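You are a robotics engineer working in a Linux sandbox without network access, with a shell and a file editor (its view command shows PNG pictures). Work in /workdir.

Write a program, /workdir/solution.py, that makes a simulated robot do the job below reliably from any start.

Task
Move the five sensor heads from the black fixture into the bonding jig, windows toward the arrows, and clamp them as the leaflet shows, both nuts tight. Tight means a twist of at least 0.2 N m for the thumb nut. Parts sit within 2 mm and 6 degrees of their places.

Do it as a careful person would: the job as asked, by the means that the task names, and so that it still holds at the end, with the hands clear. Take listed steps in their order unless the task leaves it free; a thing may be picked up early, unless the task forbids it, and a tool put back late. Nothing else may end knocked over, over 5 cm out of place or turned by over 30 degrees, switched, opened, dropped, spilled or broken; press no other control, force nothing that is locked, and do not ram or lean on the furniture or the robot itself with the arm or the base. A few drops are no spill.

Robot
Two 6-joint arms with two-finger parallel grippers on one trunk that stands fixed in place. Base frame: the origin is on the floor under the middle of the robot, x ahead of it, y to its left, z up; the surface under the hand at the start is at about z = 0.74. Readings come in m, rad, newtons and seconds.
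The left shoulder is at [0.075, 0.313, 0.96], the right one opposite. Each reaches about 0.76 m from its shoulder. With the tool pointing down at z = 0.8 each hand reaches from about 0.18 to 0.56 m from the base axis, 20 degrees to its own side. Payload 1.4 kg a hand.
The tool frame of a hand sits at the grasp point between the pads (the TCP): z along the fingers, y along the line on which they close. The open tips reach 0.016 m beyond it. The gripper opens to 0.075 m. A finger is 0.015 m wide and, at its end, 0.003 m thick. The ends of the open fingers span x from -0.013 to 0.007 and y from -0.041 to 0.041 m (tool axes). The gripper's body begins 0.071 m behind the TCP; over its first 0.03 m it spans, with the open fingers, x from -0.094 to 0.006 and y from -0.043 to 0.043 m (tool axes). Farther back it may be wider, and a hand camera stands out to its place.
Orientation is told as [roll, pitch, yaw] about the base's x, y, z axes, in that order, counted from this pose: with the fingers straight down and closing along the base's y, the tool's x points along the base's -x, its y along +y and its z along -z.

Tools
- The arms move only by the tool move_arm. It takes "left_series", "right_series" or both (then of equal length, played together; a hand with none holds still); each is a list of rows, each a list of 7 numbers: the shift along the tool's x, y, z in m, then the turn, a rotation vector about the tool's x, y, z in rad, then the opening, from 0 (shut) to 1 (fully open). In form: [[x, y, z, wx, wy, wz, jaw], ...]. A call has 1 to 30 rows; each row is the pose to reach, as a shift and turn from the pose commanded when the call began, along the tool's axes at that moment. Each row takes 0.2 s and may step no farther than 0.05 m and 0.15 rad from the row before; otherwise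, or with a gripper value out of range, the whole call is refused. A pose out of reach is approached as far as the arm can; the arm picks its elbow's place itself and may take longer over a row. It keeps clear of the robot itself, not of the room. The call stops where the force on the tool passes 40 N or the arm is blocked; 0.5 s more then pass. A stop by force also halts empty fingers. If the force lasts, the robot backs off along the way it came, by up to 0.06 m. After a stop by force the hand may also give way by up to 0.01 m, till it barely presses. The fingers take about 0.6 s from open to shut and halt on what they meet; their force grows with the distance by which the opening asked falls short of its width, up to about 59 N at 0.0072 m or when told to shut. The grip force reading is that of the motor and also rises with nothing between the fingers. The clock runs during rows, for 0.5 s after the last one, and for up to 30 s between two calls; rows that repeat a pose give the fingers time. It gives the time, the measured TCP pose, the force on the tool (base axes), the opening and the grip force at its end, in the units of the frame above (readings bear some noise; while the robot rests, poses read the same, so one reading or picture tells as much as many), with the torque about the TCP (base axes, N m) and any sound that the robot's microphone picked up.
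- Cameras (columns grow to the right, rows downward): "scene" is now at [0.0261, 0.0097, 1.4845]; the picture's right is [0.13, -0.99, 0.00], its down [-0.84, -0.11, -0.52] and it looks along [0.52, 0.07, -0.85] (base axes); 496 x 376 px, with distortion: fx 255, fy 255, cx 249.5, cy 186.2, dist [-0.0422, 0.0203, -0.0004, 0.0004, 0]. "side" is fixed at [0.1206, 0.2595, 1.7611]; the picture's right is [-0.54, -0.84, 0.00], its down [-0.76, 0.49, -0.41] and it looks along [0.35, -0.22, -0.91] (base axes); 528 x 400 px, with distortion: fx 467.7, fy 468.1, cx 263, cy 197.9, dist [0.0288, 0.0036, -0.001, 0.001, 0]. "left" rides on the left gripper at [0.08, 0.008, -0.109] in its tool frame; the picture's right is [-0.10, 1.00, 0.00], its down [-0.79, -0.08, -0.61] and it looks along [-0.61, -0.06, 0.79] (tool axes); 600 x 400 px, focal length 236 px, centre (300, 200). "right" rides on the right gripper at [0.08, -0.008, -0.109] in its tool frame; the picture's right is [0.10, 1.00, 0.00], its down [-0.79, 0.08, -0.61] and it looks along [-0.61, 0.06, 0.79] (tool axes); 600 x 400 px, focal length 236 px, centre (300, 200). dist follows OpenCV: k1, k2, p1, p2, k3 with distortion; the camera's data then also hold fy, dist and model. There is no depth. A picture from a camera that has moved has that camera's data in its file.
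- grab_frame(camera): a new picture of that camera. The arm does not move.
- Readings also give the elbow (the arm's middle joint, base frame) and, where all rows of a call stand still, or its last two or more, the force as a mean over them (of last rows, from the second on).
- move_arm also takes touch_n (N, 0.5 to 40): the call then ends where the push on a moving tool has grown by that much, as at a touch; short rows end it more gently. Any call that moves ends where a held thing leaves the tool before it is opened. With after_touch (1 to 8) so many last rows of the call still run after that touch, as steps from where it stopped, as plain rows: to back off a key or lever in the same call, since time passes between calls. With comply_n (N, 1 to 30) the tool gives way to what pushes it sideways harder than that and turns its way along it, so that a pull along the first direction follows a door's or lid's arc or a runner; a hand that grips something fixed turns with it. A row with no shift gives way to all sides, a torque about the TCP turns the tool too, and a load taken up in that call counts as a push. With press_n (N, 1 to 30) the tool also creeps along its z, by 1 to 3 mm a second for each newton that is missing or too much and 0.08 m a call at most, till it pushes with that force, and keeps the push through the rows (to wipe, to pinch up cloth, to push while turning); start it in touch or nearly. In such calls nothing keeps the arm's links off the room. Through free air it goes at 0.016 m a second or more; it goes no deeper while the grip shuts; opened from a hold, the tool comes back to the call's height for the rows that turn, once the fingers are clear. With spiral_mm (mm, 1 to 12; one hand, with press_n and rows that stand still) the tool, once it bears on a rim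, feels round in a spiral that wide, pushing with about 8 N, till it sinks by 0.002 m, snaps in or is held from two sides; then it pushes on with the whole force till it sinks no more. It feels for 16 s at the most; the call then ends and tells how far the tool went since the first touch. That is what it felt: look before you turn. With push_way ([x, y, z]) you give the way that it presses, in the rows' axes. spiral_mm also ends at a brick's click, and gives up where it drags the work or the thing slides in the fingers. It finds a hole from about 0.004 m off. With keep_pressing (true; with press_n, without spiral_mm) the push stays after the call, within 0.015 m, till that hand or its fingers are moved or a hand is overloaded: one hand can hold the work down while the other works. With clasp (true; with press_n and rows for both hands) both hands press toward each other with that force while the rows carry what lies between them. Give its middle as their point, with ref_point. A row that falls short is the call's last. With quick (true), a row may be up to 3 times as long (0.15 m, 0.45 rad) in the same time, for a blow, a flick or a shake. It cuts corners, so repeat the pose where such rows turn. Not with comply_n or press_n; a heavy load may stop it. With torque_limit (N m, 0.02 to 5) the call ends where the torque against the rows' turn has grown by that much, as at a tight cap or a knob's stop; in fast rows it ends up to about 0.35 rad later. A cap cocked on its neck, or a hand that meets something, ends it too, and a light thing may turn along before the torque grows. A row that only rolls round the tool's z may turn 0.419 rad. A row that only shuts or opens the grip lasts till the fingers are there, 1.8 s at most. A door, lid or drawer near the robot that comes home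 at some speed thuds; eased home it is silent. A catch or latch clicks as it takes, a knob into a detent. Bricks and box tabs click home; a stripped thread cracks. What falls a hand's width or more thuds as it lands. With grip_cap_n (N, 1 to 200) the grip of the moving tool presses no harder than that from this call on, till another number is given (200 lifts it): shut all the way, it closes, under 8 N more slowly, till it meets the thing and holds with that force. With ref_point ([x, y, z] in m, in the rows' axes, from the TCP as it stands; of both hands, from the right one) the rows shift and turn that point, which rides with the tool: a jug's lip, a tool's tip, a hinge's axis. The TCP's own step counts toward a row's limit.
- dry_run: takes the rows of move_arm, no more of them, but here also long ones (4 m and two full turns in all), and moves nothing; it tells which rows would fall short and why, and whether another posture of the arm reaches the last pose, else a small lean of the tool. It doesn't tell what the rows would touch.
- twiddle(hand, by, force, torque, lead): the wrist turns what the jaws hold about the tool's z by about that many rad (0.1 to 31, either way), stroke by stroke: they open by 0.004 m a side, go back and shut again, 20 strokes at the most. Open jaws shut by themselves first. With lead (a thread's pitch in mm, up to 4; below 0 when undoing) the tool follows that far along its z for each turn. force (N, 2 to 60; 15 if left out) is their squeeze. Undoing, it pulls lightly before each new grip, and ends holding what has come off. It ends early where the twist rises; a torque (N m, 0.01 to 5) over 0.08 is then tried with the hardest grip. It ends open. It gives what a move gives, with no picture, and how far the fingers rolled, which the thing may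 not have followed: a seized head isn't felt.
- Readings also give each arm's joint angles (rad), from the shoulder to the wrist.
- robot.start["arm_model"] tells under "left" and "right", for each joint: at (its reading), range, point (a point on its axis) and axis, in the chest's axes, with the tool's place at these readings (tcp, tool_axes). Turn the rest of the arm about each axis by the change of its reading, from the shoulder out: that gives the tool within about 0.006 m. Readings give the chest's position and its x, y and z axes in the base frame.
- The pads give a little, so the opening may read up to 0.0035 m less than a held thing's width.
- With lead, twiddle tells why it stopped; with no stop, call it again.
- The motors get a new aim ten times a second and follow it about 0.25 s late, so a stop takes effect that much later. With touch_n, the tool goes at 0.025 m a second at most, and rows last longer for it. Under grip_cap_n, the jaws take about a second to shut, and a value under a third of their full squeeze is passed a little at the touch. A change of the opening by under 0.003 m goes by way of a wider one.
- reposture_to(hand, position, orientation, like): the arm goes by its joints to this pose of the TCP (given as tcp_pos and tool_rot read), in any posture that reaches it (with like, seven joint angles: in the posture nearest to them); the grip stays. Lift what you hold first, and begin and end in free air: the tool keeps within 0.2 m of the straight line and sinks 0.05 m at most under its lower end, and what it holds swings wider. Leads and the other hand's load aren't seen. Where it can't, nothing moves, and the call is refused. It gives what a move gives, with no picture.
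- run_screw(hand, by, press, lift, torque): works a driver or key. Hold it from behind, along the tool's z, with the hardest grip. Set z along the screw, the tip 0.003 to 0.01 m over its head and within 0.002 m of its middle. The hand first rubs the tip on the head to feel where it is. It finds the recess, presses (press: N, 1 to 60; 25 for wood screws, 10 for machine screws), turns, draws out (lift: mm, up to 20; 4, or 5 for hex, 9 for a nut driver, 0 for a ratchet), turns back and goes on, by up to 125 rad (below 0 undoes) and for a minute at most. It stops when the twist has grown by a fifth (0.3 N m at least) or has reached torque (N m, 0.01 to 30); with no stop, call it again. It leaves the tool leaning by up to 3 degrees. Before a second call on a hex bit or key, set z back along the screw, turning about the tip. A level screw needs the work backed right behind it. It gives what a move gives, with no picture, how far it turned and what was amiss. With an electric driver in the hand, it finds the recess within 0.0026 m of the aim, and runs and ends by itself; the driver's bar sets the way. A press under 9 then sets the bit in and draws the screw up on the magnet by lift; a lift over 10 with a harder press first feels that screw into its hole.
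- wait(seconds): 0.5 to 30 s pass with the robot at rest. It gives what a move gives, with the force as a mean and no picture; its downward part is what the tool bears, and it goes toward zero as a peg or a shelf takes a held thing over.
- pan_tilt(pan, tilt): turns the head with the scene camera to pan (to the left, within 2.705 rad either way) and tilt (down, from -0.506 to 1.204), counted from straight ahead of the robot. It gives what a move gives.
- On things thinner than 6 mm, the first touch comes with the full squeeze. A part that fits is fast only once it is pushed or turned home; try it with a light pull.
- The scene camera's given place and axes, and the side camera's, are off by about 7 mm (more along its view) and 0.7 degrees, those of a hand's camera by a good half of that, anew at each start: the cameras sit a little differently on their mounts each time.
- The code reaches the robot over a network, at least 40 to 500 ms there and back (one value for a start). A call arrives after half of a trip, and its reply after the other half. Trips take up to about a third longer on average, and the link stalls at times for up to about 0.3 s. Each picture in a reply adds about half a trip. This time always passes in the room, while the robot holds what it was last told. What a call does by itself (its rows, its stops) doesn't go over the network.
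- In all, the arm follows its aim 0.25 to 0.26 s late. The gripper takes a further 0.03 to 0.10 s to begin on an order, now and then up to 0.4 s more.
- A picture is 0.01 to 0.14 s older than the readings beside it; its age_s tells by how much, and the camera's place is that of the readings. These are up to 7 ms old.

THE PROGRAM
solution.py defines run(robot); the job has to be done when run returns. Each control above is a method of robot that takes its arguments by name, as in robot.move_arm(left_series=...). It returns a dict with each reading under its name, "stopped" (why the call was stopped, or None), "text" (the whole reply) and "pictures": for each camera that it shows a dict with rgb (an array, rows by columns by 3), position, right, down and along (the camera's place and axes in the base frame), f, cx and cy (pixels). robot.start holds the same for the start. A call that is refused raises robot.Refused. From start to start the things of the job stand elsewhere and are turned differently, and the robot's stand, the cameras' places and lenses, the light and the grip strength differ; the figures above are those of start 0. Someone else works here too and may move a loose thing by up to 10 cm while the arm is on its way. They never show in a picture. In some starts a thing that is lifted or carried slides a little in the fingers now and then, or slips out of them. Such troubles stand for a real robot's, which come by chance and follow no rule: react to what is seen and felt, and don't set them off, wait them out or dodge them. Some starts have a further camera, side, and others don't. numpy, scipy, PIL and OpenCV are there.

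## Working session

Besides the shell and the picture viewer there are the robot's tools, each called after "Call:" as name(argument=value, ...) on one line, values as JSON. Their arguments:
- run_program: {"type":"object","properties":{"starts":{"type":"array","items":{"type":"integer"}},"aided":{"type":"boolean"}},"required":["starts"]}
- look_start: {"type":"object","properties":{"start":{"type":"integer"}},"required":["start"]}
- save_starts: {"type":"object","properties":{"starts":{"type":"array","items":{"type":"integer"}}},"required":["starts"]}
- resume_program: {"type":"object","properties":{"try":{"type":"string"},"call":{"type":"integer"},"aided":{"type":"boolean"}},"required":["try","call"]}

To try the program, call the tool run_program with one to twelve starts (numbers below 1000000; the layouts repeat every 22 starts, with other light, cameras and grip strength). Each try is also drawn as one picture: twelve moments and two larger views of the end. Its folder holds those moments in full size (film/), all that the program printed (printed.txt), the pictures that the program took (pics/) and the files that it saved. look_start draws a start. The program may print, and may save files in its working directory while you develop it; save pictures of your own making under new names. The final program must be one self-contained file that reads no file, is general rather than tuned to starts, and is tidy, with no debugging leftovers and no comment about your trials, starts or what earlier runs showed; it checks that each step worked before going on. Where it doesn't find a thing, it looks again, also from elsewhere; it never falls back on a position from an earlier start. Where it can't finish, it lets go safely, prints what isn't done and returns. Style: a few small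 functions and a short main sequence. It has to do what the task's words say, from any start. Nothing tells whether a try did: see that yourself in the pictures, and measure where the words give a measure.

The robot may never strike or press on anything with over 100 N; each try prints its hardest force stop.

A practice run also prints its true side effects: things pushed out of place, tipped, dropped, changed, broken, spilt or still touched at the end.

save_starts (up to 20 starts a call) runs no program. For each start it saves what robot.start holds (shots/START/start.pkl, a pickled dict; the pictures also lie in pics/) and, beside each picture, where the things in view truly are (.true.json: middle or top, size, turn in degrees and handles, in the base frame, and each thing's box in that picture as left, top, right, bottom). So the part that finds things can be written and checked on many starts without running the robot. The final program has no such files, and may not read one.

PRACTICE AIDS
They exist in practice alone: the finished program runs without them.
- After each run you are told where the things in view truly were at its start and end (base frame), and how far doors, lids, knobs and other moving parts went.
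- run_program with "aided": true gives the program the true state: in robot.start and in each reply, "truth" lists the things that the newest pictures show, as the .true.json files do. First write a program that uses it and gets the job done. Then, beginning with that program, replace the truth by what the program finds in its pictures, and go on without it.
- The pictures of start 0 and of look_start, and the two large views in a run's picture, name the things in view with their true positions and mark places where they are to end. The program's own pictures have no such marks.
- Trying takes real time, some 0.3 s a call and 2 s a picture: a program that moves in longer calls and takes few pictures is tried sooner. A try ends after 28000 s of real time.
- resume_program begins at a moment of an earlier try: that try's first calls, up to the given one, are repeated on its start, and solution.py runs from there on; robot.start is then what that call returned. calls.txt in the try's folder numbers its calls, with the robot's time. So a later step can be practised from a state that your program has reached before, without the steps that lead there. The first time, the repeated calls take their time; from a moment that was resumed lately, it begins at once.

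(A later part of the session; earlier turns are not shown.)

```bash
cd /workdir && cat src/a_geom.py src/b_vision.py
```

```text
"""Loads five sensor heads into the bonding jig and clamps them: heads, pads, bar, thumb nuts.

All places are told in the jig's frame: the origin is the middle of its plate's top, the arrows
point along -x, z is up. Poses are 4 x 4 matrices; units are m, rad, N and s.
"""
import functools
import itertools

import cv2
import numpy as np
from numpy.linalg import inv, norm
from scipy.spatial import ConvexHull
from scipy.spatial.transform import Rotation

MM, DEG = 1e-3, np.pi / 180
EX, EY, EZ = np.eye(3)
TABLE = -12 * MM


class Trouble(Exception):
    """A step did not work."""


# ---------------------------------------------------------------- geometry

def pose(shift=(0, 0, 0), turn=(0, 0, 0)):
    T = np.eye(4)
    T[:3, :3], T[:3, 3] = cv2.Rodrigues(np.array(turn, float))[0], shift
    return T


def twist(T):
    """The shift and rotation vector of a pose."""
    return np.r_[T[:3, 3], Rotation.from_matrix(T[:3, :3]).as_rotvec()]


def apply(T, points):
    return np.asarray(points) @ T[:3, :3].T + T[:3, 3]


def carried(T):
    """Turns a small motion of a frame into that of a frame that rides on it at T."""
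    R = T[:3, :3].T
    return np.block([[R, R @ np.cross(np.eye(3), T[:3, 3]).T], [0 * R, R]])


def flat(x, y, z, yaw=0.0):
    return pose((x, y, z), yaw * EZ)


def heading(T):
    return np.arctan2(T[1, 0], T[0, 0])


def tilt(T):
    return np.arctan2(np.hypot(T[0, 2], T[1, 2]), T[2, 2])


def wrapped(angle, period=2 * np.pi):
    return (angle + period / 2) % period - period / 2


def downward(yaw, lean=0.0, roll=0.0):
    """A tool that points down, leant away from its camera and rolled sideways."""
    return pose(turn=yaw * EZ) @ pose(turn=roll * EX) @ pose(turn=(np.pi - lean) * EY)


def spread(shift, turn):
    """Six tolerances from mm and degrees, each given for all axes or for x, y, z."""
    return np.r_[np.ones(3) * shift * MM, np.ones(3) * turn * DEG]

def block(length, width, low, high):
    """The corners of an upright box about the z axis."""
    return np.array(list(itertools.product((-length / 2, length / 2), (-width / 2, width / 2), (low, high))))


def solid(points):
    """The bounding planes of the convex body around some points."""
    return np.unique(ConvexHull(points).equations.round(7), axis=0)


def outside(planes, points):
    return (points @ planes[:, :3].T + planes[:, 3]).max(-1)


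def hidden(planes, eye, points, margin):
    """Which points a body, grown by margin, hides from the eye."""
    a = planes[:, :3] @ eye + planes[:, 3] - margin
    b = points @ planes[:, :3].T + planes[:, 3] - margin
    t = a / np.where(a == b, 1e-12, a - b)
    return np.where(a >= b, t, 0).max(1).clip(0) < np.where(a < b, t, 1).min(1).clip(None, 1)


# ---------------------------------------------------------------- what the things look like

BLUER, GREENER, BRIGHTER, ANY = np.array([-1., 0, 1]), np.array([-.5, 1, -.5]), np.ones(3) / 3, np.zeros(3)
EDGE, OUTLINE, CREASE = (0, 1, 1), (0, 1, 0), (0, 0, 1)


def line(a, b, faces, tint, shown, step):
    """Samples along an edge (in mm): place, direction, the normals of its two faces, the change of
    colour on its way out, and whether it shows when none, one or both of the faces do."""
    a, b = np.array(a, float), np.array(b, float)
    n = max(1, int(norm(b - a) / step))
    return [np.r_[(a + (b - a) * (k + .5) / n) * MM, (b - a) / norm(b - a), *faces, tint, shown] for k in range(n)]


def prism(corners, top, bottom=None, tint=ANY, shown=EDGE, step=2.0):
    """The edges of an upright prism on a counter-clockwise polygon; without bottom, of its top alone."""
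    ring = np.array(corners, float)
    sides = np.roll(ring, -1, 0) - ring
    normals = np.c_[sides[:, 1], -sides[:, 0], 0 * ring[:, 0]] / norm(sides, axis=1)[:, None]
    rows = []
    for a, b, n, before in zip(ring, ring + sides, normals, np.roll(normals, 1, 0)):
        rows += line([*a, top], [*b, top], (EZ, n), tint, shown, step)
        if bottom is not None:
            rows += line([*a, bottom], [*b, bottom], (-EZ, n), tint, shown, step)
            rows += line([*a, bottom], [*a, top], (before, n), tint, OUTLINE, step)
    return rows


def oblong(length, width, x=0.0, y=0.0):
    return [(x + i * length / 2, y + j * width / 2) for i, j in ((-1, -1), (1, -1), (1, 1), (-1, 1))]


def circle(radius, x=0.0, y=0.0, n=24):
    a = np.arange(n) * 2 * np.pi / n
    return np.c_[x + radius * np.cos(a), y + radius * np.sin(a)]


POCKETS = np.arange(-2, 3) * 36.0
STUDS = np.array([-108.0, 108.0])


def jig_edges():
    rows = prism(oblong(95, 269), -.6, tint=BLUER, shown=OUTLINE, step=6)
    rows += prism(oblong(35.7, 183.6), 3.5, step=6) + prism(oblong(8, 110, -40.85), 0, step=7)
    for y in POCKETS:
        rows += prism([(-31.7, y), (-21.4, y - 5.7), (-21.4, y + 5.7)], 0, tint=-BLUER, step=3)
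        for rim in oblong(27.2, 19.3, 0, y), oblong(23.2, 15.2, 0, y)[::-1]:
            rows += prism(rim, 5.85, tint=-BRIGHTER, shown=CREASE, step=6)
    for y in STUDS:
        rows += prism(circle(5.9, 0, y), 21.6, shown=CREASE) + prism(circle(2.07, 0, y, 8), 43, shown=OUTLINE)
        rows += [row for row in prism(circle(2.97, 0, y), 40, 26) if row[5] > .9]
    for x, y in oblong(75.9, 250):
        rows += prism(circle(1.85, x, y, 8), 4, tint=BRIGHTER)
    return np.array(rows)


def shaped(corners, top, bottom, tint, step=1.5):
    """The edges of a prism whose outline shows a change of tint and whose creases show any change."""
    return prism(corners, top, bottom, tint, OUTLINE, step) + prism(corners, top, None, ANY, CREASE, step)


class Kind:
    """A sort of thing: its size in mm, its edges, the turns that leave it alike, how high it is gripped."""

    def __init__(self, name, size, edges, turns, entry, grip_height=3, squeeze=4.5, likeness=.55):
        self.name, self.size, self.edges, self.likeness = name, np.array(size) * MM, np.array(edges), likeness
        self.turns, self.grip_height = np.arange(turns) * 2 * np.pi / turns, grip_height * MM
        self.headings = np.arange(-4, 5, 2) * DEG if size[0] > 100 else np.arange(0, 360 / turns, 15) * DEG
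        self.entry, self.squeeze, self.corners = entry * MM, squeeze * MM, block(*self.size[:2], 0, self.size[2])
        self.upright, self.top = self, EZ

    def alike(self, T):
        return [T @ pose(turn=turn * EZ) for turn in self.turns]


class Fallen(Kind):
    """A sort of part as it rests after some quarter turns about a level axis. Set down tipped over its edge,
    it falls a quarter turn back."""

    def __init__(self, upright, tint, axis, quarters):
        turn = pose(turn=quarters * np.pi / 2 * axis)
        size = np.abs(apply(turn, upright.size)) / MM
        edges = shaped(oblong(*size[:2]), size[2] - .2, .2, tint)
        super().__init__(upright.name, size, edges, 1 + (upright is BAR), 0, max(3, size[2] - 9), likeness=.45)
        self.upright, self.axis, self.top, self.headings = upright, axis, apply(turn, EZ).round(), (0,)
        edge = np.cross(EZ, axis) * self.size / 2
        self.tipped = pose(edge, -axis * (np.arctan2(norm(edge), self.size[2] / 2) + 20 * DEG)) @ pose(-edge)


JIG_EDGES = jig_edges()
JIG_BLOCKS = [block(96, 270, -12, 0) * MM, block(36, 184, 0, 4) * MM,
              *((block(w, w, 0, top) + (0, y, 0)) * MM for y in STUDS for w, top in ((12, 22), (6, 43)))]
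FIXTURE_EDGES = np.array(prism(oblong(70, 200), 22, -12, BRIGHTER, OUTLINE, 4))
FIXTURE_BLOCKS = [block(70, 200, -12, 22) * MM, block(40, 230, -12, 0) * MM]
WINDOW = prism(oblong(8.5, 7.9, -3.97), 10.4, tint=BRIGHTER, step=1)
LABEL = prism(oblong(6.2, 5.4, 5.7, -2.6), 10, tint=BRIGHTER, step=1.3)
HEAD_TOP = np.array(prism(oblong(21.1, 13.05), 10, step=1.5) + WINDOW + LABEL)
HEAD = Kind("sensor head", (21, 13, 10), prism(oblong(21.1, 13.05), 10, shown=OUTLINE, step=1.5) + WINDOW + LABEL, 1, 2, 4.2)
PAD = Kind("pressure pad", (26, 18, 11), shaped(oblong(25.94, 17.98), 10.8, .2, BLUER), 2, 4)
BAR = Kind("clamp bar", (240, 18, 11), shaped(oblong(240.1, 18), 10.73, .45, -GREENER, 3) +
           [row for x in STUDS for row in prism(circle(3.45, x, 0, 16), 10.73, tint=BRIGHTER)], 2, 22.2, 3, 9)
BAR_MARKS = np.array([row for row in prism(oblong(240.1, 18), 10.73, .45, step=1.5) if abs(row[4]) > .9] +
                     [row for x in STUDS for row in prism(circle(3.45, x, 0), 10.73)])
NUT = Kind("thumb nut", (24.6, 24.6, 14), shaped(circle(12.32, n=40), 13.8, 4.2, BLUER) +
           prism(circle(3.2, n=12), 13.8, tint=BRIGHTER), 24, 5, 4, 6, .38)
FALLEN = {kind: [Fallen(kind, tint, *lie) for lie in ((EX, 1), (EX, 2), (EY, 1))[:count]]
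          for kind, tint, count in ((HEAD, ANY, 3), (PAD, BLUER, 3), (BAR, -GREENER, 1))}


# ---------------------------------------------------------------- pictures

class Picture:
    """A camera's picture, with the camera's pose and the bodies that stand in its view."""

    def __init__(self, data, camera, screens=()):
        self.rgb = data["rgb"].astype(np.float32)
        self.camera, self.screens = camera, list(screens)
        self.focal = np.array([data["f"], data.get("fy", data["f"])])
        self.centre = np.array([data["cx"], data["cy"]])
        self.lens = data.get("dist", np.zeros(5))

    def project(self, points):
        """The pixels of points, and which of them lie in the picture."""
        c = apply(inv(self.camera), points)
        x, y = np.moveaxis(c[..., :2] / np.maximum(c[..., 2:], 1e-3), -1, 0).clip(-2, 2)
        k1, k2, p1, p2, k3 = self.lens
        r = x * x + y * y
        g = 1 + r * (k1 + r * (k2 + r * k3))
        px = np.stack([x * g + 2 * p1 * x * y + p2 * (r + 2 * x * x),
                       y * g + 2 * p2 * x * y + p1 * (r + 2 * y * y)], -1) * self.focal + self.centre
        return px, (px > 3).all(-1) & (px < np.array(self.rgb.shape[1::-1]) - 4).all(-1)

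    def displaced(self, point, shift, leeway):
        """The likeliest motion of a point that shifts its pixel; leeway holds the ways it may go, as columns."""
        goal, way = self.project(point)[0] + shift, np.zeros(3)
        for _ in range(2):
            px = self.project(point + leeway @ way)[0]
            J = (self.project(point + leeway @ way + leeway.T / 10)[0] - px).T * 10
            way = np.linalg.lstsq(J, goal - px + J @ way)[0]
        return leeway @ way

    def colours(self, px):
        px = px.astype(np.float32)
        return cv2.remap(self.rgb, px[..., 0], px[..., 1], cv2.INTER_CUBIC).clip(0, 255)

    def showing(self, edges, T, margin):
        """The edge samples of a thing at T that the camera can see."""
        eye, points = self.camera[:3, 3], apply(T, edges[:, :3])
        back = apply(inv(T), eye) - edges[:, :3]
        faces = ((back * edges[:, 6:9]).sum(1) > 0).astype(int) + ((back * edges[:, 9:12]).sum(1) > 0)
        keep = (edges[np.arange(len(edges)), 15 + faces] > 0) & self.project(points)[1]
        for planes in self.screens:
            keep &= ~hidden(planes, eye, points, margin)
        return edges[keep]

    def normals(self, edges, T):
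        """The pixels of edge samples, and the way out across the edge at each."""
        px, ahead, out = (self.project(apply(T, edges[:, :3] + 1e-4 * d))[0]
                          for d in (0, edges[:, 3:6], edges[:, 9:12]))
        normal = (ahead - px)[:, ::-1] * (1, -1) / (norm(ahead - px, axis=1)[:, None] + 1e-12)
        return px, normal * np.where((normal * (out - px)).sum(1) < 0, -1, 1)[:, None]

    def find_edges(self, edges, T, reach):
        """For each sample: its normal in the picture, the nearest fitting edge along it, and if there is one."""
        px, normal = self.normals(edges, T)
        along, s = normal[:, ::-1] * (1, -1), np.arange(-reach - 1, reach + 1.1, .5)
        grid = px[:, None] + s[:, None] * normal[:, None]
        profile = np.mean([self.colours(grid + k * along[:, None]) for k in (-1, 0, 1)], 0)
        rise = norm(profile[:, 2:] - profile[:, :-2], axis=2)
        shade = np.log(profile + 12)
        tinted = ((shade[:, 2:] - shade[:, :-2]) * edges[:, None, 12:15]).sum(2) > .025
        tinted |= ~edges[:, 12:15].any(1)[:, None]
        a, b, c = rise[:, :-2], rise[:, 1:-1], rise[:, 2:]
        score = np.sqrt(b) * ((b >= a) & (b > c) & (b > 6) & tinted[:, 1:-1]) * np.exp(-(s[2:-2] / reach) ** 2)
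        offset = s[2:-2] + .25 * (a - c) / np.minimum(a - 2 * b + c, -1e-6)
        found = px + offset[np.arange(len(px)), score.argmax(1)][:, None] * normal
        bold = edges[:, 12:15].any(1) & (edges[:, 16] > 0)
        return normal, found, (score.max(1) > 0) & (bold | (reach < 4.5))

    def misses(self, edges, T, normal, found, good):
        """For each sample: by how many pixels it misses its edge, if it has one, and how that changes with T."""
        miss = ((self.project(apply(T, edges[:, :3]))[0] - found) * normal).sum(1)
        M = inv(self.camera) @ T
        c = apply(M, edges[:, :3])
        g = np.c_[normal, -(normal * c[:, :2]).sum(1) / c[:, 2]] @ M[:3, :3] * self.focal[0] / c[:, 2:]
        return np.c_[miss, good, g, np.cross(edges[:, :3], g)]

    def fit(self, edges, guess, doubt, reaches=(6, 3, 2, 1.5), about=np.eye(4), start=None, others=()):
        """The pose at which a thing's edges match this picture and some others, and which samples do. The guess
        is good to within doubt, which is told for a frame that rides on the thing at about."""
        T, trust = guess if start is None else start, carried(about).T @ np.diag(doubt ** -2) @ carried(about)
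        for reach in reaches:
            views = [(picture, picture.showing(edges, T, MM)) for picture in (self, *others)]
            if min(len(seen) for _, seen in views) < 10:
                return guess, np.zeros(1, bool)
            views = [(picture, seen, picture.find_edges(seen, T, reach)) for picture, seen in views]
            for _ in range(4):
                rows = np.vstack([picture.misses(seen, T, *found) for picture, seen, found in views])
                miss, good, J, scale = rows[:, 0], rows[:, 1] > 0, rows[:, 2:], reach / 3
                w = good / (scale * (1 + (miss / scale) ** 2)) ** 2
                step = np.linalg.solve(J.T @ (J * w[:, None]) + trust, J.T @ (w * miss) + trust @ twist(inv(guess) @ T))
                T = T @ pose(-step[:3], -step[3:])
        return T, good & (np.abs(miss) < .7)

    def search(self, edges, guesses, span, leeway):
        """Slides each guess over the picture, up to span m, to where its edges meet the strongest ones."""
        shade = cv2.GaussianBlur(np.sqrt(self.rgb), (0, 0), .7)
        dx, dy = (cv2.Sobel(shade, cv2.CV_32F, *order) / 8 for order in ((1, 0), (0, 1)))
        r = 1 + int(span * self.focal[0] / norm(guesses[0][:3, 3] - self.camera[:3, 3]))
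        maps, found = {}, []
        for T in guesses:
            seen = self.showing(edges, T, 0)
            if len(seen) < 10:
                continue
            px, normal = self.normals(seen, T)
            score = np.zeros((2 * r + 1, 2 * r + 1), np.float32)
            for (u, v), k, tint in zip(px.round().astype(int), np.arctan2(*normal.T[::-1]) * 8 / np.pi, seen[:, 12:15]):
                key = (round(k) % 16, *tint)
                if key not in maps:
                    a = key[0] * np.pi / 8
                    across, along = dx * np.cos(a) + dy * np.sin(a), dy * np.cos(a) - dx * np.sin(a)
                    rise = norm(across, axis=2) * (across @ tint >= 0) - norm(along, axis=2)
                    maps[key] = np.pad(cv2.dilate(rise.clip(0, .5).astype(np.float32), None), r)
                score += maps[key][v:v + 2 * r + 1, u:u + 2 * r + 1]
            score = cv2.GaussianBlur(score, (0, 0), .8)
            shift = np.array(np.unravel_index(score.argmax(), score.shape))[::-1] - r
            moved = self.displaced(apply(T, seen[:, :3]).mean(0), shift, T[:3, :3] @ leeway)
            found.append((score.max() / len(seen), T, pose(moved) @ T))
        return [item[1:] for item in sorted(found, key=lambda item: -item[0])]

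    def contrast(self, edges, T):
        """How much the colour changes across some edges; the near ones count more."""
        seen = self.showing(edges, T, MM)
        if len(seen) < 3:
            return 0
        px, normal = self.normals(seen, T)
        inner, outer = np.sqrt(self.colours(np.stack([px - normal, px + normal])))
        nearness = 1 / norm(apply(T, seen[:, :3]) - self.camera[:3, 3], axis=1)
        return np.average(norm(outer - inner, axis=1).clip(0, 1), weights=nearness)

    def mottling(self, kind, T, normal):
        """How much the brightness varies over one face of a part."""
        grid = np.stack(np.meshgrid(*[np.linspace(-1, 1, 9)] * 3), -1) * (kind.size / 2 - 1.8 * MM) * (normal == 0)
        px = self.project(apply(T, grid.reshape(1, -1, 3) + (normal + EZ) * kind.size / 2))[0]
        return (np.log(self.colours(px) + 12) @ BRIGHTER).std()

    def find(self, kind, guesses, span, doubt, about=np.eye(4)):
        """The pose of a part that lies within span of one of some guesses, and the share of its edges that fit."""
        starts = self.search(kind.edges, guesses, span, about[:3, :3] * doubt[:3])[:8]
        if kind is BAR and starts:
            guess, T = starts[0]
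            T = self.fit(kind.edges, guess, doubt, (3, 2, 1.5), about, T)[0]
            T = T @ pose((inv(T) @ guess)[0, 3] * EX)
            x = max(np.arange(-2 * span, 2 * span, .4 * MM),
                    key=lambda x: self.contrast(BAR_MARKS, T @ pose(x * EX)) - .03 * (x / span) ** 2)
            starts = [(guess @ pose(x * EX), T @ pose(x * EX))]
        fits = [self.fit(kind.edges, guess, doubt, (3, 2, 1.5, 1.5), about, T) for guess, T in starts]
        if kind is HEAD:
            fits = sorted(fits, key=lambda fit: self.fit(HEAD_TOP, fit[0], doubt / 100, (1.5,))[1].mean())[-1:]
        return max(((T, matched.mean()) for T, matched in fits), key=lambda fit: fit[1], default=(guesses[0], 0))
```

```bash
cd /workdir && cat src/c_arm.py src/d_cal.py
```

```text
# ---------------------------------------------------------------- the arms

LINKS = [(0, 0, 0), (.02, 0, 0), (0, 0, .264), (-.06, 0, .245), (0, 0, .074), (0, 0, 0)]
AXES = np.array([EZ, EY, EY, EY, EX, EZ])
REACH = np.array([.044, 0, .16635])
LOWEST, HIGHEST = np.array([-2, -1.5, .58, -1.52, -1.5, -2.04]), np.array([2, 2, 3, 1.52, 1.5, 2.04])
SHOULDER = np.eye(6)[1]
BIAS = np.array([0, -6, -5, 0, -2, 0]) * 1e-3
FRICTION = np.array([8, 0, 16, 17, 14, 16]) * 1e-3
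STICTION = np.array([15, 44, 25, 24, 22, 23]) * 1e-3
FINE = np.array([1.5, 1.5, 1.5, .9, .9, 2]) * 1e-3
PLAY = np.array([2.6, .5, .7, .3, 1.6, 1.3]) * 1e-3
ERRORS = np.r_[[.01, .01, .01, .06, .05, .03], [.03] * 6, spread(1, .7), spread(np.array([15, 15, 3]), np.array([.3, .3, 1.5]))]


def forward(q):
    """The tool's pose at joint angles q, and how it moves (in its own axes) with each joint."""
    T, joints = np.eye(4), []
    for link, axis, angle in zip(LINKS, AXES, q):
        T = T @ pose(link, axis * angle)
        joints.append(np.r_[T[:3, 3], T[:3, :3] @ axis])
    T = T @ pose(REACH)
    places, axes = np.hsplit(np.array(joints), 2)
    return T, np.hstack([np.cross(axes, T[:3, 3] - places) @ T[:3, :3], axes @ T[:3, :3]]).T


def backward(T):
    """The joint angles of a tool pose, elbow up; out of reach, the arm is stretched toward it."""
    x, y, z = T[:3, 3] - T[:3, :3] @ REACH
    yaw = np.arctan2(y, x)
    M = flat(0, 0, 0, -yaw) @ T
    pitch = np.arctan2(M[0, 2], M[2, 2]) % (2 * np.pi)
    out, up = np.hypot(x, y) - .02 - .074 * np.sin(pitch), z - .074 * np.cos(pitch)
    upper, fore, crook = .264, np.hypot(.06, .245), np.arctan2(.06, .245)
    bend = np.arccos(np.clip((out ** 2 + up ** 2 - upper ** 2 - fore ** 2) / (2 * upper * fore), -1, 1))
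    bend = max(bend, LOWEST[2] + .04 - crook)
    shoulder = np.arctan2(out, up) - np.arctan2(fore * np.sin(bend), upper + fore * np.cos(bend))
    elbow = bend + crook
    return np.array([yaw, shoulder, elbow, pitch - shoulder - elbow, -np.arcsin(M[1, 2]), np.arctan2(M[1, 0], M[1, 1])])


def friction(q):
    """How far each joint trails its command; the shoulder does so the more, the farther the arm reaches."""
    return FRICTION + SHOULDER * .064 * np.hypot(*forward(q)[0][:2, 3])


def levers(q):
    """How far the weight of the hand hangs out from each joint."""
    T, J = forward(q)
    return -(T[:3, :3] @ (carried(pose((-.03, 0, -.1))) @ J)[:3])[2]


OPEN = .075
TIP = np.array([7, 0, 15.5]) * MM
FINGER = np.array([(x, y, z) for z, back, thick in ((16, -4, 3), (0, -20, 7), (-22, -45, 15), (-60, -94, 26))
                   for x in (back, 7) for y in (0, thick)]) * MM
PALM = np.array(list(itertools.product((-94, 7), (-50, 50), (-62, -130)))) * MM
CAMERA = block(24, 24, -24, 0) * MM


def tap(step):
    """How far beyond its friction a joint is tapped to move it by step."""
    return step + np.sqrt(step * .006)


def camera_pose(data):
    axes = Rotation.from_matrix(np.array([data["right"], data["down"], data["along"]]).T)
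    return pose(data["position"], axes.as_rotvec())


def fingers(gap):
    return [(FINGER + (0, gap / 2, 0)) * (1, side, 1) for side in (-1, 1)]


class Arm:
    """An arm with its hand camera. It learns from pictures of the jig where its tool truly is."""

    def __init__(self, robot, side):
        self.robot, self.side, self.sign = robot, side, 1 if side == "left" else -1
        self.base = pose((.06, .3 * self.sign, .96))
        self.root, self.errors, self.fix, self.views = self.base, np.zeros(len(ERRORS)), np.eye(4), []
        self.other, self.held, self.grip, self.fixed, self.rest = None, None, None, False, None
        self.jaw, self.command, self.astray, self.mishaps = OPEN, None, True, 0
        self.stiction = np.outer((1, 1), STICTION)
        self.read(robot.start)
        self.mount = inv(self.base @ forward(self.q)[0]) @ camera_pose(robot.start["pictures"][side])

    def read(self, reply):
        """Takes over a reply's readings; the tool's pose adds digits to the joint angles."""
        a = np.array(reply[self.side + "_joint angles"])
        q = np.array([-self.sign * a[0], a[1], a[3], a[4], -self.sign * (a[5] - np.pi / 2), -self.sign * a[6]])
        turn = Rotation.from_euler("xyz", reply[self.side + "_tool_rot"]).as_rotvec()
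        T, J = forward(q)
        miss = twist(inv(self.base @ T) @ pose(reply[self.side + "_tcp_pos"], turn) @ downward(0))
        w = np.array([5, 5, 5, 1, 1, 1.])
        self.q = q + np.linalg.lstsq(np.vstack([J * w[:, None], np.eye(6)]), np.r_[w * miss, np.zeros(6)])[0]
        push = 0 if self.command is None else self.command - self.q - BIAS
        self.link = self.q - PLAY * np.clip(push / friction(self.q), -1, 1)
        self.gap, self.torque = reply[self.side + "_finger_gap"], reply[self.side + "_wrist_torque"][2]
        self.stopped = reply["stopped"] or ("out of reach" in reply["text"] and "out of reach")

    # where the tool is

    def model(self, link):
        """The tool's true pose, and how it changes with the joints and with the arm's errors."""
        offset, sag, hand, stand = self.errors.reshape(4, 6)
        lever, X = levers(link), pose(hand[:3], hand[3:])
        T, J = forward(link + offset + sag * lever)
        J = carried(X) @ J
        return self.root @ pose(stand[:3], stand[3:]) @ T @ X, J, np.hstack([J, J * lever, np.eye(6), carried(T @ X)])

    def learn(self, tool):
        """Fits the arm's errors to one more pose at which the tool was seen."""
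        if all(np.abs(self.link - link).max() > .05 for link, _ in self.views):
            self.views.append((self.link, tool))
            w = 1 / spread(.7, .2)
            for _ in range(2):
                A, b = [np.diag(1 / ERRORS)], [-self.errors / ERRORS]
                for link, seen in self.views:
                    T, _, change = self.model(link)
                    A.append(change * w[:, None])
                    b.append(twist(inv(T) @ seen) * w)
                self.errors += np.linalg.lstsq(np.vstack(A), np.concatenate(b))[0]

    @property
    def tool(self):
        return self.fix @ self.model(self.link)[0]

    def joints(self, T):
        """The joint angles that put the tool at T."""
        offset, sag, hand, stand = self.errors.reshape(4, 6)
        q = backward(inv(self.fix @ self.root @ pose(stand[:3], stand[3:])) @ T @ inv(pose(hand[:3], hand[3:])))
        return q - offset - sag * levers(q)

    def room(self, T):
        """How far each joint is from its limits with the tool at T. The first one's room also ends where
        the arm nears the trunk, or its camera the robot's stand."""
        offset, _, hand, stand = self.errors.reshape(4, 6)
        T = inv(self.root @ pose(stand[:3], stand[3:])) @ T @ pose(-hand[:3], -hand[3:])
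        q, (x, _, z) = backward(T) - offset * (1, 1, 0, 1, 1, 1), (self.base @ T @ self.mount)[:3, 3]
        return np.r_[min(1.12 + self.sign * q[0], 10 * max(x - .205, z - .885)), np.minimum(q - LOWEST, HIGHEST - q)[1:]]

    def grab(self):
        return self.robot.grab_frame(camera=self.side)["pictures"][self.side]

    def picture(self, data, bodies=()):
        hand = [solid(apply(self.tool, points)) for points in (*fingers(self.gap), PALM)]
        return Picture(data, self.tool @ self.mount, [*hand, *map(solid, bodies)])

    # moving

    def send(self, commands, jaw=None, after=0, hold=2):
        """Commands the joints through a series of angles, and the jaws to a new gap after some of them.
        A stop changes what both arms are commanded to."""
        series = [np.r_[self.command, self.jaw]]
        for k, q in enumerate(np.clip(commands, LOWEST, HIGHEST)):
            before, gap = series[-1][:6], self.jaw if jaw is None or k < after else jaw
            step = twist(inv(forward(before)[0]) @ forward(q)[0])
            rows = max(norm(step[:3]) / .046, norm(step[3:]) / .14, np.abs(q - before).max() / .15)
            series += [np.r_[row, gap] for row in np.linspace(before, q, 2 + int(rows))[1:]]
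        series = series[1:] + series[-1:] * hold
        for part in np.array_split(series, 1 + len(series) // 22):
            origin = inv(forward(self.command)[0])
            rows = [[*twist(origin @ forward(row[:6])[0]).tolist(), min(1.0, float(row[6]) / OPEN)] for row in part]
            reply = self.robot.move_arm(**{self.side + "_series": rows})
            self.command, self.jaw = part[-1, :6], part[-1, 6]
            self.read(reply)
            if self.stopped:
                self.command, self.rest = self.q, self.q.copy()
                self.astray = self.other.astray = True
                raise Trouble(f"the {self.side} arm stopped: {self.stopped}")

    def follow(self, path, **options):
        """Takes the joints through a series of angles, leading each by its friction."""
        way = np.clip(np.diff([self.q, *path], axis=0) / .002, -1, 1)
        self.send(path + BIAS + way * [friction(q) for q in path], **options)
        self.rest = self.link + BIAS

    def line(self, start, end, step):
        """Joint angles that take the tool from start to end, round the shoulder and turning about the upright."""
        ends = []
        for T in start, end:
            x, y, z = T[:3, 3] - self.root[:3, 3]
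            yaw, roll, pitch = Rotation.from_matrix(T[:3, :3] @ downward(0)[:3, :3]).as_euler("ZXY")
            bearing = np.arctan2(y, x)
            ends.append(np.array([np.hypot(x, y), z, bearing, wrapped(yaw - bearing), roll, -pitch]))
        n = 1 + int((np.abs(ends[1] - ends[0]) * (1, 1, .5, .3, .3, .3)).max() / step)
        return [self.joints(pose(self.root[:3, 3] + (r * np.cos(bearing), r * np.sin(bearing), z)) @
                            downward(bearing + yaw, lean, roll))
                for r, z, bearing, yaw, roll, lean in np.linspace(*ends, n + 1)[1:]]

    def slide(self, T, step):
        self.follow(self.line(self.tool, T, step))

    def travel(self, T, height=.09, jaw=None):
        """Goes to T by way of a height that clears all on the table; only there do the jaws change."""
        stops = [self.tool, *(pose((0, 0, max(0, height - X[2, 3]))) @ X for X in (self.tool, T)), T]
        up, over, down = (self.line(a, b, step) for a, b, step in zip(stops, stops[1:], (.02, .035, .012)))
        self.follow(up + over + down, jaw=jaw, after=len(up) + 1, hold=3)

    def repost(self, T):
        """Goes to a pose of the readings by the joints, which also settles what is commanded."""
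        q = backward(inv(self.base) @ T)
        like = [-self.sign * q[0], q[1], 0, q[2], q[3], np.pi / 2 - self.sign * q[4], -self.sign * q[5]]
        turn = Rotation.from_matrix((T @ inv(downward(0)))[:3, :3]).as_euler("xyz")
        reply = self.robot.reposture_to(hand=self.side, position=T[:3, 3].tolist(), orientation=turn.tolist(),
                                        like=list(map(float, like)))
        self.command, self.astray = q, False
        self.read(reply)

    def park(self):
        """Goes out of the scene camera's view."""
        parking = pose((.19, .55 * self.sign, .96)) @ downward(self.sign * 1.0)
        if self.command is not None and norm(self.base @ forward(self.q)[0] - parking) > .2:
            self.travel(self.root @ inv(self.base) @ parking)
        if self.astray:
            self.repost(parking)

    def swing(self, link, height):
        """The joint angles at which the shoulder alone has brought the tool to some height."""
        for _ in range(3):
            T, J, _ = self.model(link)
            link = link + SHOULDER * (height - (self.fix @ T)[2, 3]) / (T[2, :3] @ J[:3, 1])
        return link

    def sink(self, depth, command=None):
        """Lowers or lifts the tool slowly by the shoulder alone, which keeps it true to its arc.
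        It starts from rest, or goes on from a command that already leads the shoulder."""
        step = self.swing(self.link, self.tool[2, 3] - depth)[1] - self.link[1]
        if command is None:
            command = self.rest + np.sign(step) * friction(self.q) * SHOULDER
        self.send(np.linspace(command, command + step * SHOULDER, 2 + int(abs(step) / .007))[1:])
        self.rest[1] = self.link[1] + BIAS[1]

    def sink_to(self, height):
        """Lowers the tool nearly to some height, and in short steps the rest of the way."""
        self.sink(self.tool[2, 3] - height - MM)
        for _ in range(5):
            if self.tool[2, 3] - height > 1.2 * MM:
                self.sink(min(self.tool[2, 3] - height, 2.5 * MM), self.command)

    def lift(self, height):
        """Lifts the tool by about some height, or more."""
        goal = self.tool[2, 3] + height
        self.sink(-height)
        for _ in range(2):
            if goal - self.tool[2, 3] > 2.5 * MM:
                self.sink(self.tool[2, 3] - goal, self.command)

    def bear(self, depth):
        """Lowers the tool by depth, and on by enough to be sure that it bears on what lies there."""
        self.sink(depth + 9 * friction(self.q)[1] ** 2)

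    def set_gap(self, gap):
        """Eases off any push, then opens or shuts the jaws."""
        self.send([self.rest] * 4, jaw=gap, after=3, hold=4)

    def correction(self, goal, tolerance, about):
        """The joint steps after which the shoulder alone takes the tool to goal, by the wrist alone where that
        will do, and by how many tolerances it would miss now. These are for a frame that rides on the tool."""
        T, J, _ = self.model(self.swing(self.link, goal[2, 3]))
        W = carried(about) / tolerance[:, None]
        miss, J = W @ twist(inv(self.fix @ T) @ goal), W @ J
        for moved in (0, 1, 0, 1, 1, 1), (1, 1, 0, 1, 1, 1):
            step = np.linalg.solve((J * moved).T @ (J * moved) + np.eye(6) / .3 ** 2, (J * moved).T @ miss)
            if norm(miss - J @ step) < .75:
                break
        return step * (1 - SHOULDER), norm(miss)

    def nudge(self, step, taps=2):
        """Moves some joints by a small step, in short taps that just break their friction."""
        goal = self.link + step
        for least in (FINE, *[2 * FINE] * (taps - 1)):
            before = self.link
            way = np.sign(goal - before) * (np.abs(goal - before) > least) * (np.abs(step) > FINE)
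            if not way.any():
                break
            miss, side = (goal - before) * way, ((way > 0).astype(int), np.arange(6))
            start = np.where(way, before + BIAS, self.rest)
            self.send(start + way * np.array([self.stiction[side] + tap(miss), miss]), hold=0)
            self.rest = np.where(way, self.link + BIAS, self.rest)
            self.stiction[side] += np.clip(tap(miss) - tap((way * (self.link - before)).clip(0)), -.006, .006) / 2
# ---------------------------------------------------------------- calibration

def viewpoint(arm, target, turn=0.0, lean=.2, distance=.2, above=.12):
    """A tool pose from which the camera sees target beside the fingers, turned from straight out; where the arm
    lacks room for that, leant more or less. The hand stays higher than the studs and nuts."""
    def tool(turn, lean, distance):
        T = downward(np.arctan2(y, x) + turn, lean)
        sight = (T @ arm.mount)[:3, :3] @ (0, -above - .12, 1)
        T[:3, 3] = target - apply(T, arm.mount[:3, 3]) - sight * distance
        T[:3, 3] += sight * max(0, 60 * MM - apply(T, np.vstack([*fingers(OPEN), PALM]))[:, 2].min()) / sight[2]
        return T

    x, y = np.asarray(target[:2]) - arm.root[:2, 3]
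    ways = np.linspace((turn, lean, distance), [(turn / 3, .8, distance + .08), (0, -.2, distance + .08)], 12)
    return max((tool(*way) for way in ways.reshape(-1, 3)), key=lambda T: min(arm.room(T).min(), .12))


def find_fingertips(arm, shots):
    """Corrects the camera's place on the hand by where the open fingers end in its pictures."""
    grey = np.max([shot["rgb"][140:230, 190:410] for shot in shots], axis=(0, 3)).astype(float)
    tips = []
    for k, half in enumerate(np.hsplit(cv2.resize(grey, None, fx=4, fy=4, interpolation=cv2.INTER_CUBIC), 2)):
        level = .45 * np.percentile(half[:60], 25) + .55 * np.percentile(half[-60:], 10)
        labels = cv2.connectedComponents((half < level).astype(np.uint8))[1]
        v, u = np.nonzero(labels == np.bincount(labels[-1])[1:].argmax() + 1)
        tips.append(((u[v < v.min() + 8].mean() + .5) / 4 + 189.5 + 110 * k, v.min() / 4 + 139.5))
    rays = np.c_[(np.array(tips) - (shots[0]["cx"], shots[0]["cy"])) / shots[0]["f"], (1, 1)] @ arm.mount[:3, :3].T
    depths = np.linalg.lstsq((rays * [[-1], [1]]).T, (arm.gap + 4 * MM) * EY)[0]
    arm.mount[:3, 3] = TIP - depths @ rays / 2


def calibrate(arm):
    """Looks at the jig from several sides, to learn where the fingers and the camera truly are."""
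    tour = []
    for turn, lean, distance in ((-.4, .3, .26), (-.9, .2, .2), (-.4, .6, .2), (0, .15, .19), (.5, .5, .21), (1.1, .3, .2)):
        arm.travel(viewpoint(arm, np.zeros(3), -arm.sign * turn, lean, distance), jaw=OPEN)
        tour.append((arm.link, arm.grab()))
    find_fingertips(arm, [shot for _, shot in tour])
    for arm.link, shot in tour:
        picture, fits = arm.picture(shot), []
        for a, b in itertools.product(range(-2, 3) if len(arm.views) < 2 else (-.5, 0, .5), repeat=2):
            guess = picture.camera @ pose(turn=(a * .05, b * .05, 0)) @ inv(picture.camera)
            fits.append(picture.fit(JIG_EDGES, guess, spread(20, 6), (12, 12, 8, 4, 2, 1.5)))
        jig, matched = max(fits, key=lambda fit: fit[1].sum())
        if matched.mean() > .65:
            arm.learn(inv(jig) @ arm.tool)
    if len(arm.views) < 4:
        raise Trouble(f"the {arm.side} camera does not find the jig")
```

```bash
cd /workdir && cat src/e_survey.py src/f_plan.py src/g_bench.py
```

```text
# ---------------------------------------------------------------- finding things on the table

CELL = 2 * MM


class Thing:
    """A part, the pose it was last seen in, whether that is rough, and the number of the seat that it sits in."""

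    def __init__(self, kind, T, rough=True):
        self.kind, self.pose, self.rough, self.seat = kind, T, rough, None

    def body(self):
        length, width, height = self.kind.size
        if self.kind is NUT or (self.rough and self.kind.upright is not BAR):
            radius = (length if self.kind is NUT else np.hypot(length, width)) / 2 + self.rough * 2 * MM
            return apply(self.pose, [(x, y, z) for x, y in circle(radius, n=12) for z in (0, height)])
        return apply(self.pose, block(length + self.rough * 6 * MM, width + self.rough * 6 * MM, 0, height))


class TopView:
    """A picture laid flat on the table, and how much warmer, greener and lighter than the table each place is."""

    def __init__(self, picture):
        self.picture = picture
        x, y = np.meshgrid(np.arange(-.32, .36, CELL), np.arange(-.72, .66, CELL), indexing="ij")
        self.places = np.dstack([x, y, 0 * x])
        px, self.shown = picture.project(self.places)
        for planes in picture.screens:
            self.shown[self.shown] = ~hidden(planes, picture.camera[:3, 3], self.places[self.shown], 6 * MM)
        shade = np.log(picture.colours(px) + 12)
        middle = shade[self.shown & (np.abs(x) < .2) & (np.abs(y) < .45)]
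        shade = shade - np.median(middle[middle @ BLUER >= np.percentile(middle @ BLUER, 40)], 0)
        self.warm, self.green, self.light = (cv2.blur(shade @ tint, (2, 2)) for tint in (-BLUER, GREENER, BRIGHTER))
        self.grey = (self.warm > .15) & (self.warm < .55) & (np.abs(self.green) < .07) & (self.light > -.55)

    def patches(self, mask, height, closing=1, opening=3):
        """The pose, length, width and cells of each patch of a mask, taken to lie at some height."""
        mask = (mask & self.shown).astype(np.uint8)
        for operation, size in (cv2.MORPH_CLOSE, closing), (cv2.MORPH_OPEN, opening):
            mask = cv2.morphologyEx(mask, operation, np.ones((size, size)))
        count, labels = cv2.connectedComponents(mask)
        for cells in (labels == k for k in range(1, count)):
            (x, y), sides, angle = cv2.minAreaRect(self.raised(self.places[cells], height)[:, :2].astype(np.float32))
            yield flat(x, y, height, (angle + 90 * (sides[0] < sides[1])) * DEG), max(sides), min(sides), cells

    def raised(self, places, height):
        eye = self.picture.camera[:3, 3]
        return eye + (places - eye) * (height - eye[2]) / (places[..., 2:] - eye[2])

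    def oblongs(self, mask, height, length, width):
        """The poses of the patches that have about this size, the likeliest first."""
        found = [(abs(np.log(a / length)) + abs(np.log(b / width)), T) for T, a, b, _ in self.patches(mask, height, 5, 5)]
        return [T for miss, T in sorted(found, key=lambda item: item[0]) if miss < .6]


def find_jig(picture):
    """The jig's pose: a grey plate of the right size whose edges fit, with its blue arrows toward -x."""
    view = TopView(picture)
    for T in view.oblongs(view.grey, 0, .27, .096):
        ways = [T @ pose(turn=turn * EZ) for turn in (np.pi / 2, -np.pi / 2)]
        arrows = np.array([[(x, y, 0) for x in (-28, -25, -22)] for y in POCKETS]) * MM
        T = max(ways, key=lambda T: (np.log(picture.colours(picture.project(apply(T, arrows))[0]) + 12) @ BLUER).max(1).sum())
        doubt = spread(np.array([10, 10, 3]), np.array([.3, .3, 3]))
        jig, matched = max((picture.fit(JIG_EDGES, T @ flat(x, 0, 0), doubt, (5, 5, 3, 2, 1.5)) for x in (-.005, 0, .005)),
                           key=lambda fit: fit[1].sum())
        if matched.mean() > .5:
            return jig
    return None


def find_leaflet(view):
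    """The body of the leaflet's stand, from the near edge of its big white face."""
    for _, length, width, cells in view.patches(view.grey & (view.light > -.25) & (view.places[..., 0] > .05), TABLE, 5, 9):
        if .3 < length < .8 and np.abs(view.places[cells][:, 1]).min() < .3:
            outline = view.raised(view.places[cells], TABLE)[:, :2]
            ring = outline[ConvexHull(outline).vertices]
            a, b = max(zip(ring, np.roll(ring, -1, 0)), key=lambda side: side[0][1] - side[1][1])
            T = flat(*(a + b) / 2, TABLE, np.arctan2(b[0] - a[0], a[1] - b[1]))
            across = apply(inv(T), np.c_[outline, 0 * outline[:, 0]])
            ends = across[across[:, 0] < .015, 1]
            return [apply(T, [(x, y, z) for x, z in ((0, 0), (.19, 0), (.09, .27)) for y in (ends.min(), ends.max())])]
    return []


class Scenery:
    """The fixture, the tray and the leaflet: what the hands must clear and what parts may lie on."""

    def __init__(self, view):
        self.leaflet = find_leaflet(view)
        self.blocks, self.trays = list(JIG_BLOCKS), []
        for T in view.oblongs((view.light < -.7) & (view.green < .25), 14 * MM, .21, .085)[:1]:
            guesses = [flat(*T[:2, 3], 0, heading(T) + np.pi / 2) @ flat(x, y, 0) for x in (-.005, .005) for y in (-.01, 0, .01)]
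            doubt = spread(np.array([10, 10, .3]), np.array([.3, .3, 3]))
            T = max((view.picture.fit(FIXTURE_EDGES, T, doubt, (5, 3, 2, 1.5)) for T in guesses), key=lambda fit: fit[1].sum())[0]
            self.fixture = T
            self.blocks += [apply(T, corners) for corners in FIXTURE_BLOCKS]
        self.rims = []
        for T in view.oblongs((view.warm > .25) & (view.green < -.055), TABLE + 6 * MM, .25, .14)[:1]:
            self.tray = T
            self.blocks.append(apply(T, block(250, 140, -6, -2) * MM))
            self.rims += [apply(T, (block(250, 6, -6, 2) + (0, y, 0)) * MM) for y in (-69, 69)]
            self.rims += [apply(T, (block(6, 140, -6, 2) + (x, 0, 0)) * MM) for x in (-124, 124)]

    def level(self, x, y, more=()):
        """The height of what a part at this place lies on, of the scenery and some more bodies."""
        tops = [(np.array([x, y, body[:, 2].max() - MM]), solid(body)) for body in (*self.blocks, *more)]
        return max([TABLE, *(point[2] + MM for point, planes in tops if outside(planes, point) < 0)])

    def rest(self, view, kind, T):
        """The pose of a part that a patch at T shows, on whatever lies under it."""
        for level in sorted({TABLE, *(body[:, 2].max() for body in self.blocks)}, reverse=True):
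            x, y, _ = view.raised(T[:3, 3], level + .6 * kind.size[2])
            if self.level(x, y) > level - .1 * MM:
                return flat(x, y, level, heading(T))

    def parts(self, view):
        """The parts that a top view shows."""
        found = []
        for T, length, width, cells in view.patches(view.warm > .7, 0):
            brass = np.median(view.green[cells] / view.warm[cells] - .15 * (view.warm[cells] - 1)) > .095
            found += [(NUT if brass else PAD, T)] * (.01 < length < .08)
        found += [(BAR, T) for T, length, _, _ in view.patches(view.green > .28, 0, 5) if length > .12]
        colourful = cv2.dilate(((view.warm > .7) | (view.green > .28)).astype(np.uint8), np.ones((9, 9))) > 0
        found += [(HEAD, T) for T, length, width, cells in view.patches(view.grey & ~colourful, 0)
                  if length < .034 and width > .009 and view.light[cells].std() > .06]
        eye = view.picture.camera[:3, 3]
        return [Thing(kind, self.rest(view, kind, T)) for kind, T in found
                if not any(hidden(solid(body), eye, T[None, :3, 3], 3 * MM)[0] for body in self.leaflet)]
# ---------------------------------------------------------------- choosing grips

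PINCH = np.array([3, 0, 13]) * MM


def dots(corners, step):
    """Points along all lines between some corners."""
    return np.vstack([np.linspace(a, b, 2 + int(norm(b - a) / step)) for a, b in itertools.combinations(corners, 2)])


FINGER_DOTS = np.vstack([dots(ends, step * MM) for k, step in ((0, 3), (4, 3), (8, 6))
                         for ring in np.linspace(FINGER[k:k + 4], FINGER[k + 4:k + 8], 8) for ends in (ring[::2], ring[1::2])])
PALM_DOTS, CAMERA_DOTS = dots(PALM, .03), dots(CAMERA, .015)


class Grip:
    """A way to hold a part: the tool's pose in the part's frame as it shuts, and once the part has settled
    between the fingers; the width held, how far the higher finger reaches down the part's side, how awkward
    the grip is, and whether it is fine enough to seat the part."""

    def __init__(self, kind, yaw, lean, roll, along, higher):
        across = abs(np.sin(yaw)) > .5
        self.kind, self.yaw, self.lean, self.roll, self.along = kind, yaw, lean, roll, along
        self.width, self.rolled, slope = kind.size[0 if across else 1], abs(roll) > 10 * DEG, abs(np.sin(roll))
        self.height = kind.grip_height + higher - 4.5 * MM * slope * (kind is not HEAD)
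        self.overlap = kind.size[2] - self.height - self.width * slope + self.rolled * MM
        self.cost = ((lean / DEG - 18) ** 2 / 200 + (roll / DEG) ** 2 / 60 + across +
                     6 * abs(along) / kind.size[0] + (max(0, abs(along) - .05) / .012) ** 2 + abs(higher) / MM)
        self.carry = .09 + abs(along)
        self.fine = not (higher or self.rolled) and (-.06 < along < -.03 if kind is BAR else along >= 0)
        if kind is kind.upright:
            self.fine &= lean < (26 if kind is NUT else 36) * DEG
        elif kind.upright is not BAR:
            self.fine &= across == bool(kind.axis[0])
        self.take, self.keep = downward(yaw, lean, roll), downward(yaw, lean)
        for T in self.take, self.keep:
            T[:3, 3] = along * flat(0, 0, 0, yaw)[:3, 0] - apply(T, PINCH)
            T[2, 3] += self.height - apply(T, np.vstack(fingers(self.width)))[:, 2].min()

    def opening(self, arm, T):
        """An opening with which the fingers pass the part as the shoulder's arc brings them down to T."""
        ray = T[:3, 3] - arm.root[:3, 3]
        slant = abs(ray[2] * (ray[:2] @ T[:2, 1]) / (ray[:2] @ ray[:2]))
        return self.width + 9 * MM + 2 * slant * (self.kind.size[2] - self.height)


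@functools.cache
def grips(kind):
    """All ways to hold a sort of part, the handiest first."""
    yaws = (0,) if kind.upright is BAR else range(0, 360 // len(kind.turns), 90)
    alongs = range(-72, 73, 18) if kind.upright is BAR else {PAD: (0, -5, -9), NUT: (2,)}.get(kind, (0,))
    rolls, highers = (0, -8, 8, -12, 12, -16, 16, -20, 20), {HEAD: (0, -2.4), PAD: (0, 3), NUT: (0, 3)}.get(kind, (0,))
    ways = [Grip(kind, yaw * DEG, lean * DEG, roll * DEG, along * MM, higher * MM)
            for yaw, lean, roll, along, higher in itertools.product(yaws, range(5, 56, 5), rolls, alongs, highers)]
    return sorted((grip for grip in ways if grip.overlap > 1.9 * MM), key=lambda grip: grip.cost)


def clearance(arm, grip, T, tool, solids):
    """How near a hand comes to the table or to some bodies as it holds a part at T; none if they hide the part."""
    body = apply(T @ tool, np.vstack([PALM_DOTS, apply(arm.mount, CAMERA_DOTS)]))
    finger = FINGER_DOTS + (0, grip.opening(arm, T @ tool) / 2, 0)
    points = np.vstack([body, apply(T @ tool, finger), apply(T @ tool, finger * (1, -1, 1))])
    points[:, 2] = points[:, 2].clip(T[2, 3] + 2 * MM)
    eye, middle = (T @ tool @ arm.mount)[:3, 3], apply(T, [.7 * grip.kind.size * EZ])
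    if any(hidden(planes, eye, middle, 0)[0] for planes in solids):
        return 0
    return min(body[:, 2].min() - TABLE, *(outside(planes, points).min() for planes in solids))


def easiest(arm, grip, poses, tool, solids, limit):
    """Of some poses of a part, that in which a hand holds it most easily, with the cost, if that is under limit.
    A stretched arm counts against a pose, for its elbow is unsteady, and so do the arm's latest mishaps."""
    best, reachable = (limit, None), []
    for T in poses:
        room, (x, y) = arm.room(T @ tool), T[:2, 3] - arm.root[:2, 3]
        turned = wrapped(heading(T) + grip.yaw - np.arctan2(y, x))
        cost = 2 * max(0, 1 - room.min() / .3) ** 2 + 24 * max(0, .52 - room[2]) ** 2 + turned ** 2 / 8 + arm.mishaps / 4
        reachable += [(cost, T)] * int(room.min() > .07)
    for cost, T in sorted(reachable, key=lambda item: item[0]):
        if cost < best[0]:
            clear = clearance(arm, grip, T, tool, solids)
            cost += 2 * max(0, 1 - clear / (2 * MM)) if clear > .5 * MM else np.inf
            best = min(best, (cost, T), key=lambda item: item[0])
    return best


class Move:
    """The cheapest way to take a part from where it lies to one of some poses in one go."""

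    def __init__(self, arms, kind, source, targets, solids, fine=False, limit=30.0):
        self.cost, self.arm = limit, None
        sources, targets = kind.alike(source), [T for target in targets for T in kind.alike(target)]
        for grip, arm in itertools.product(grips(kind), arms):
            if grip.cost < self.cost and (grip.fine or not fine):
                take, source = easiest(arm, grip, sources, grip.take, solids, self.cost - grip.cost)
                if source is not None:
                    keep, target = easiest(arm, grip, targets, grip.keep, solids, self.cost - grip.cost - take)
                    if target is not None:
                        self.cost, self.arm, self.grip = grip.cost + take + keep, arm, grip
                        self.source, self.target = source, target


def free_spots(bench, thing):
    """Poses on the table before the jig in which a part lies well clear of all else, the handiest first."""
    solids, outline = bench.solids(thing), dots(thing.kind.corners, .01)
    yaws = (70, 90, 110) if thing.kind.upright is BAR else range(0, 360 // len(thing.kind.turns), 45)
    middle = np.mean([arm.root[:2, 3] for arm in bench.arms], 0) + (.32, 0)
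    places = sorted(itertools.product(np.arange(-.1, -.23, -.03), np.arange(-.24, .25, .04)), key=lambda xy: norm(xy - middle))
    for x, y in places:
        poses = [flat(x, y, TABLE, yaw * DEG) for yaw in yaws]
        yield from (T for T in poses if min(outside(planes, apply(T, outline)).min() for planes in solids) > .022)


def plan(bench, thing, seat):
    """A part's next move: to its seat, or to a free spot from which that is much easier.
    A fallen part is tipped over instead."""
    kind, solids, spots = thing.kind, bench.solids(thing), list(itertools.islice(free_spots(bench, thing), 16))
    goals = [seat] if kind is kind.upright else [spot @ kind.tipped for spot in spots]
    best = Move(bench.arms, kind, thing.pose, goals, solids, True)
    total = best.cost - 1.5
    for spot in spots:
        if total < 1.5:
            break
        then = Move(bench.arms, kind, spot, goals, solids, True, total)
        first = Move(bench.arms, kind, thing.pose, [spot], solids, limit=2 * (total - then.cost))
        if then.arm and first.arm:
            best, total = first, then.cost + first.cost / 2
    if not best.arm:
        raise Trouble(f"no hand can take the {kind.name} where it lies")
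    return best
# ---------------------------------------------------------------- the bench

class Bench:
    """The two arms and all that is known about the table."""

    def __init__(self, robot):
        self.robot, self.on_jig, self.loose, self.missed = robot, [], [], []
        self.arms = left, right = Arm(robot, "left"), Arm(robot, "right")
        left.other, right.other = right, left
        self.park()
        for pan, tilt in (0, 1.0), (0, .85), (.3, 1.0), (-.3, 1.0):
            robot.pan_tilt(pan=pan, tilt=tilt)
            shot = robot.grab_frame(camera="scene")["pictures"]["scene"]
            jig = find_jig(Picture(shot, inv(flat(.5, 0, .74 - TABLE)) @ camera_pose(shot)))
            if jig is not None:
                break
        else:
            raise Trouble("the jig is not to be seen")
        world = inv(flat(.5, 0, .74 - TABLE) @ jig)
        self.camera = world @ camera_pose(shot)
        self.scenery = Scenery(TopView(Picture(shot, self.camera)))
        for arm in self.arms:
            arm.root = flat(*(world @ flat(0, 0, .74 - TABLE))[:2, 3], TABLE - .74, heading(world)) @ arm.base
            calibrate(arm)
            arm.park()

    @property
    def seated(self):
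        return {thing.seat: thing for thing in self.on_jig if thing.seat is not None}

    def park(self):
        for arm in self.arms:
            arm.park()

    def nearest(self, thing):
        return min(self.arms, key=lambda arm: norm(arm.root[:2, 3] - thing.pose[:2, 3]))

    def survey(self):
        """Finds the loose parts with the scene camera."""
        self.park()
        view = TopView(Picture(self.robot.grab_frame(camera="scene")["pictures"]["scene"], self.camera))
        self.loose = [thing for thing in self.scenery.parts(view) if not self.in_jig(thing)]
        note('survey', loose=[(t.kind.name, t.pose) for t in self.loose])

    def in_jig(self, thing):
        eye = self.camera[:3, 3]
        middle = apply(thing.pose, thing.kind.size * EZ * .6)
        return any(hidden(solid(other.body()), eye, middle[None], 2 * MM)[0] for other in self.on_jig)

    def solids(self, but):
        scenery = self.scenery
        things = [thing.body() for thing in self.on_jig + self.loose if thing is not but]
        return [solid(body) for body in scenery.blocks + scenery.rims + scenery.leaflet + things]

    def look(self, arm, *at):
        """A picture by a hand's camera, of some things; where it shows the jig, that tells where the tool is."""
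        arm.fix, shot = np.eye(4), arm.grab()
        others = [thing.body() for thing in self.on_jig + self.loose if thing not in (*at, arm.held)]
        fixture = self.scenery.blocks[len(JIG_BLOCKS):][:1]
        held = [apply(arm.tool @ arm.hold, arm.held.kind.corners)] if arm.held else []
        jig, matched = arm.picture(shot, others + held + fixture).fit(JIG_EDGES, np.eye(4), spread(1.5, .5), about=arm.tool)
        arm.fixed = matched.mean() > .6 and matched.sum() > 60
        if arm.fixed:
            tool = inv(jig) @ arm.tool
            if matched.sum() > 200:
                arm.learn(tool)
            arm.fix = tool @ inv(arm.tool)
        note('look', side=arm.side, tool=arm.tool, cam=arm.tool @ arm.mount, gap=arm.gap, fixed=arm.fixed, share=matched.mean(), count=matched.sum())
        return arm.picture(shot, others)
```

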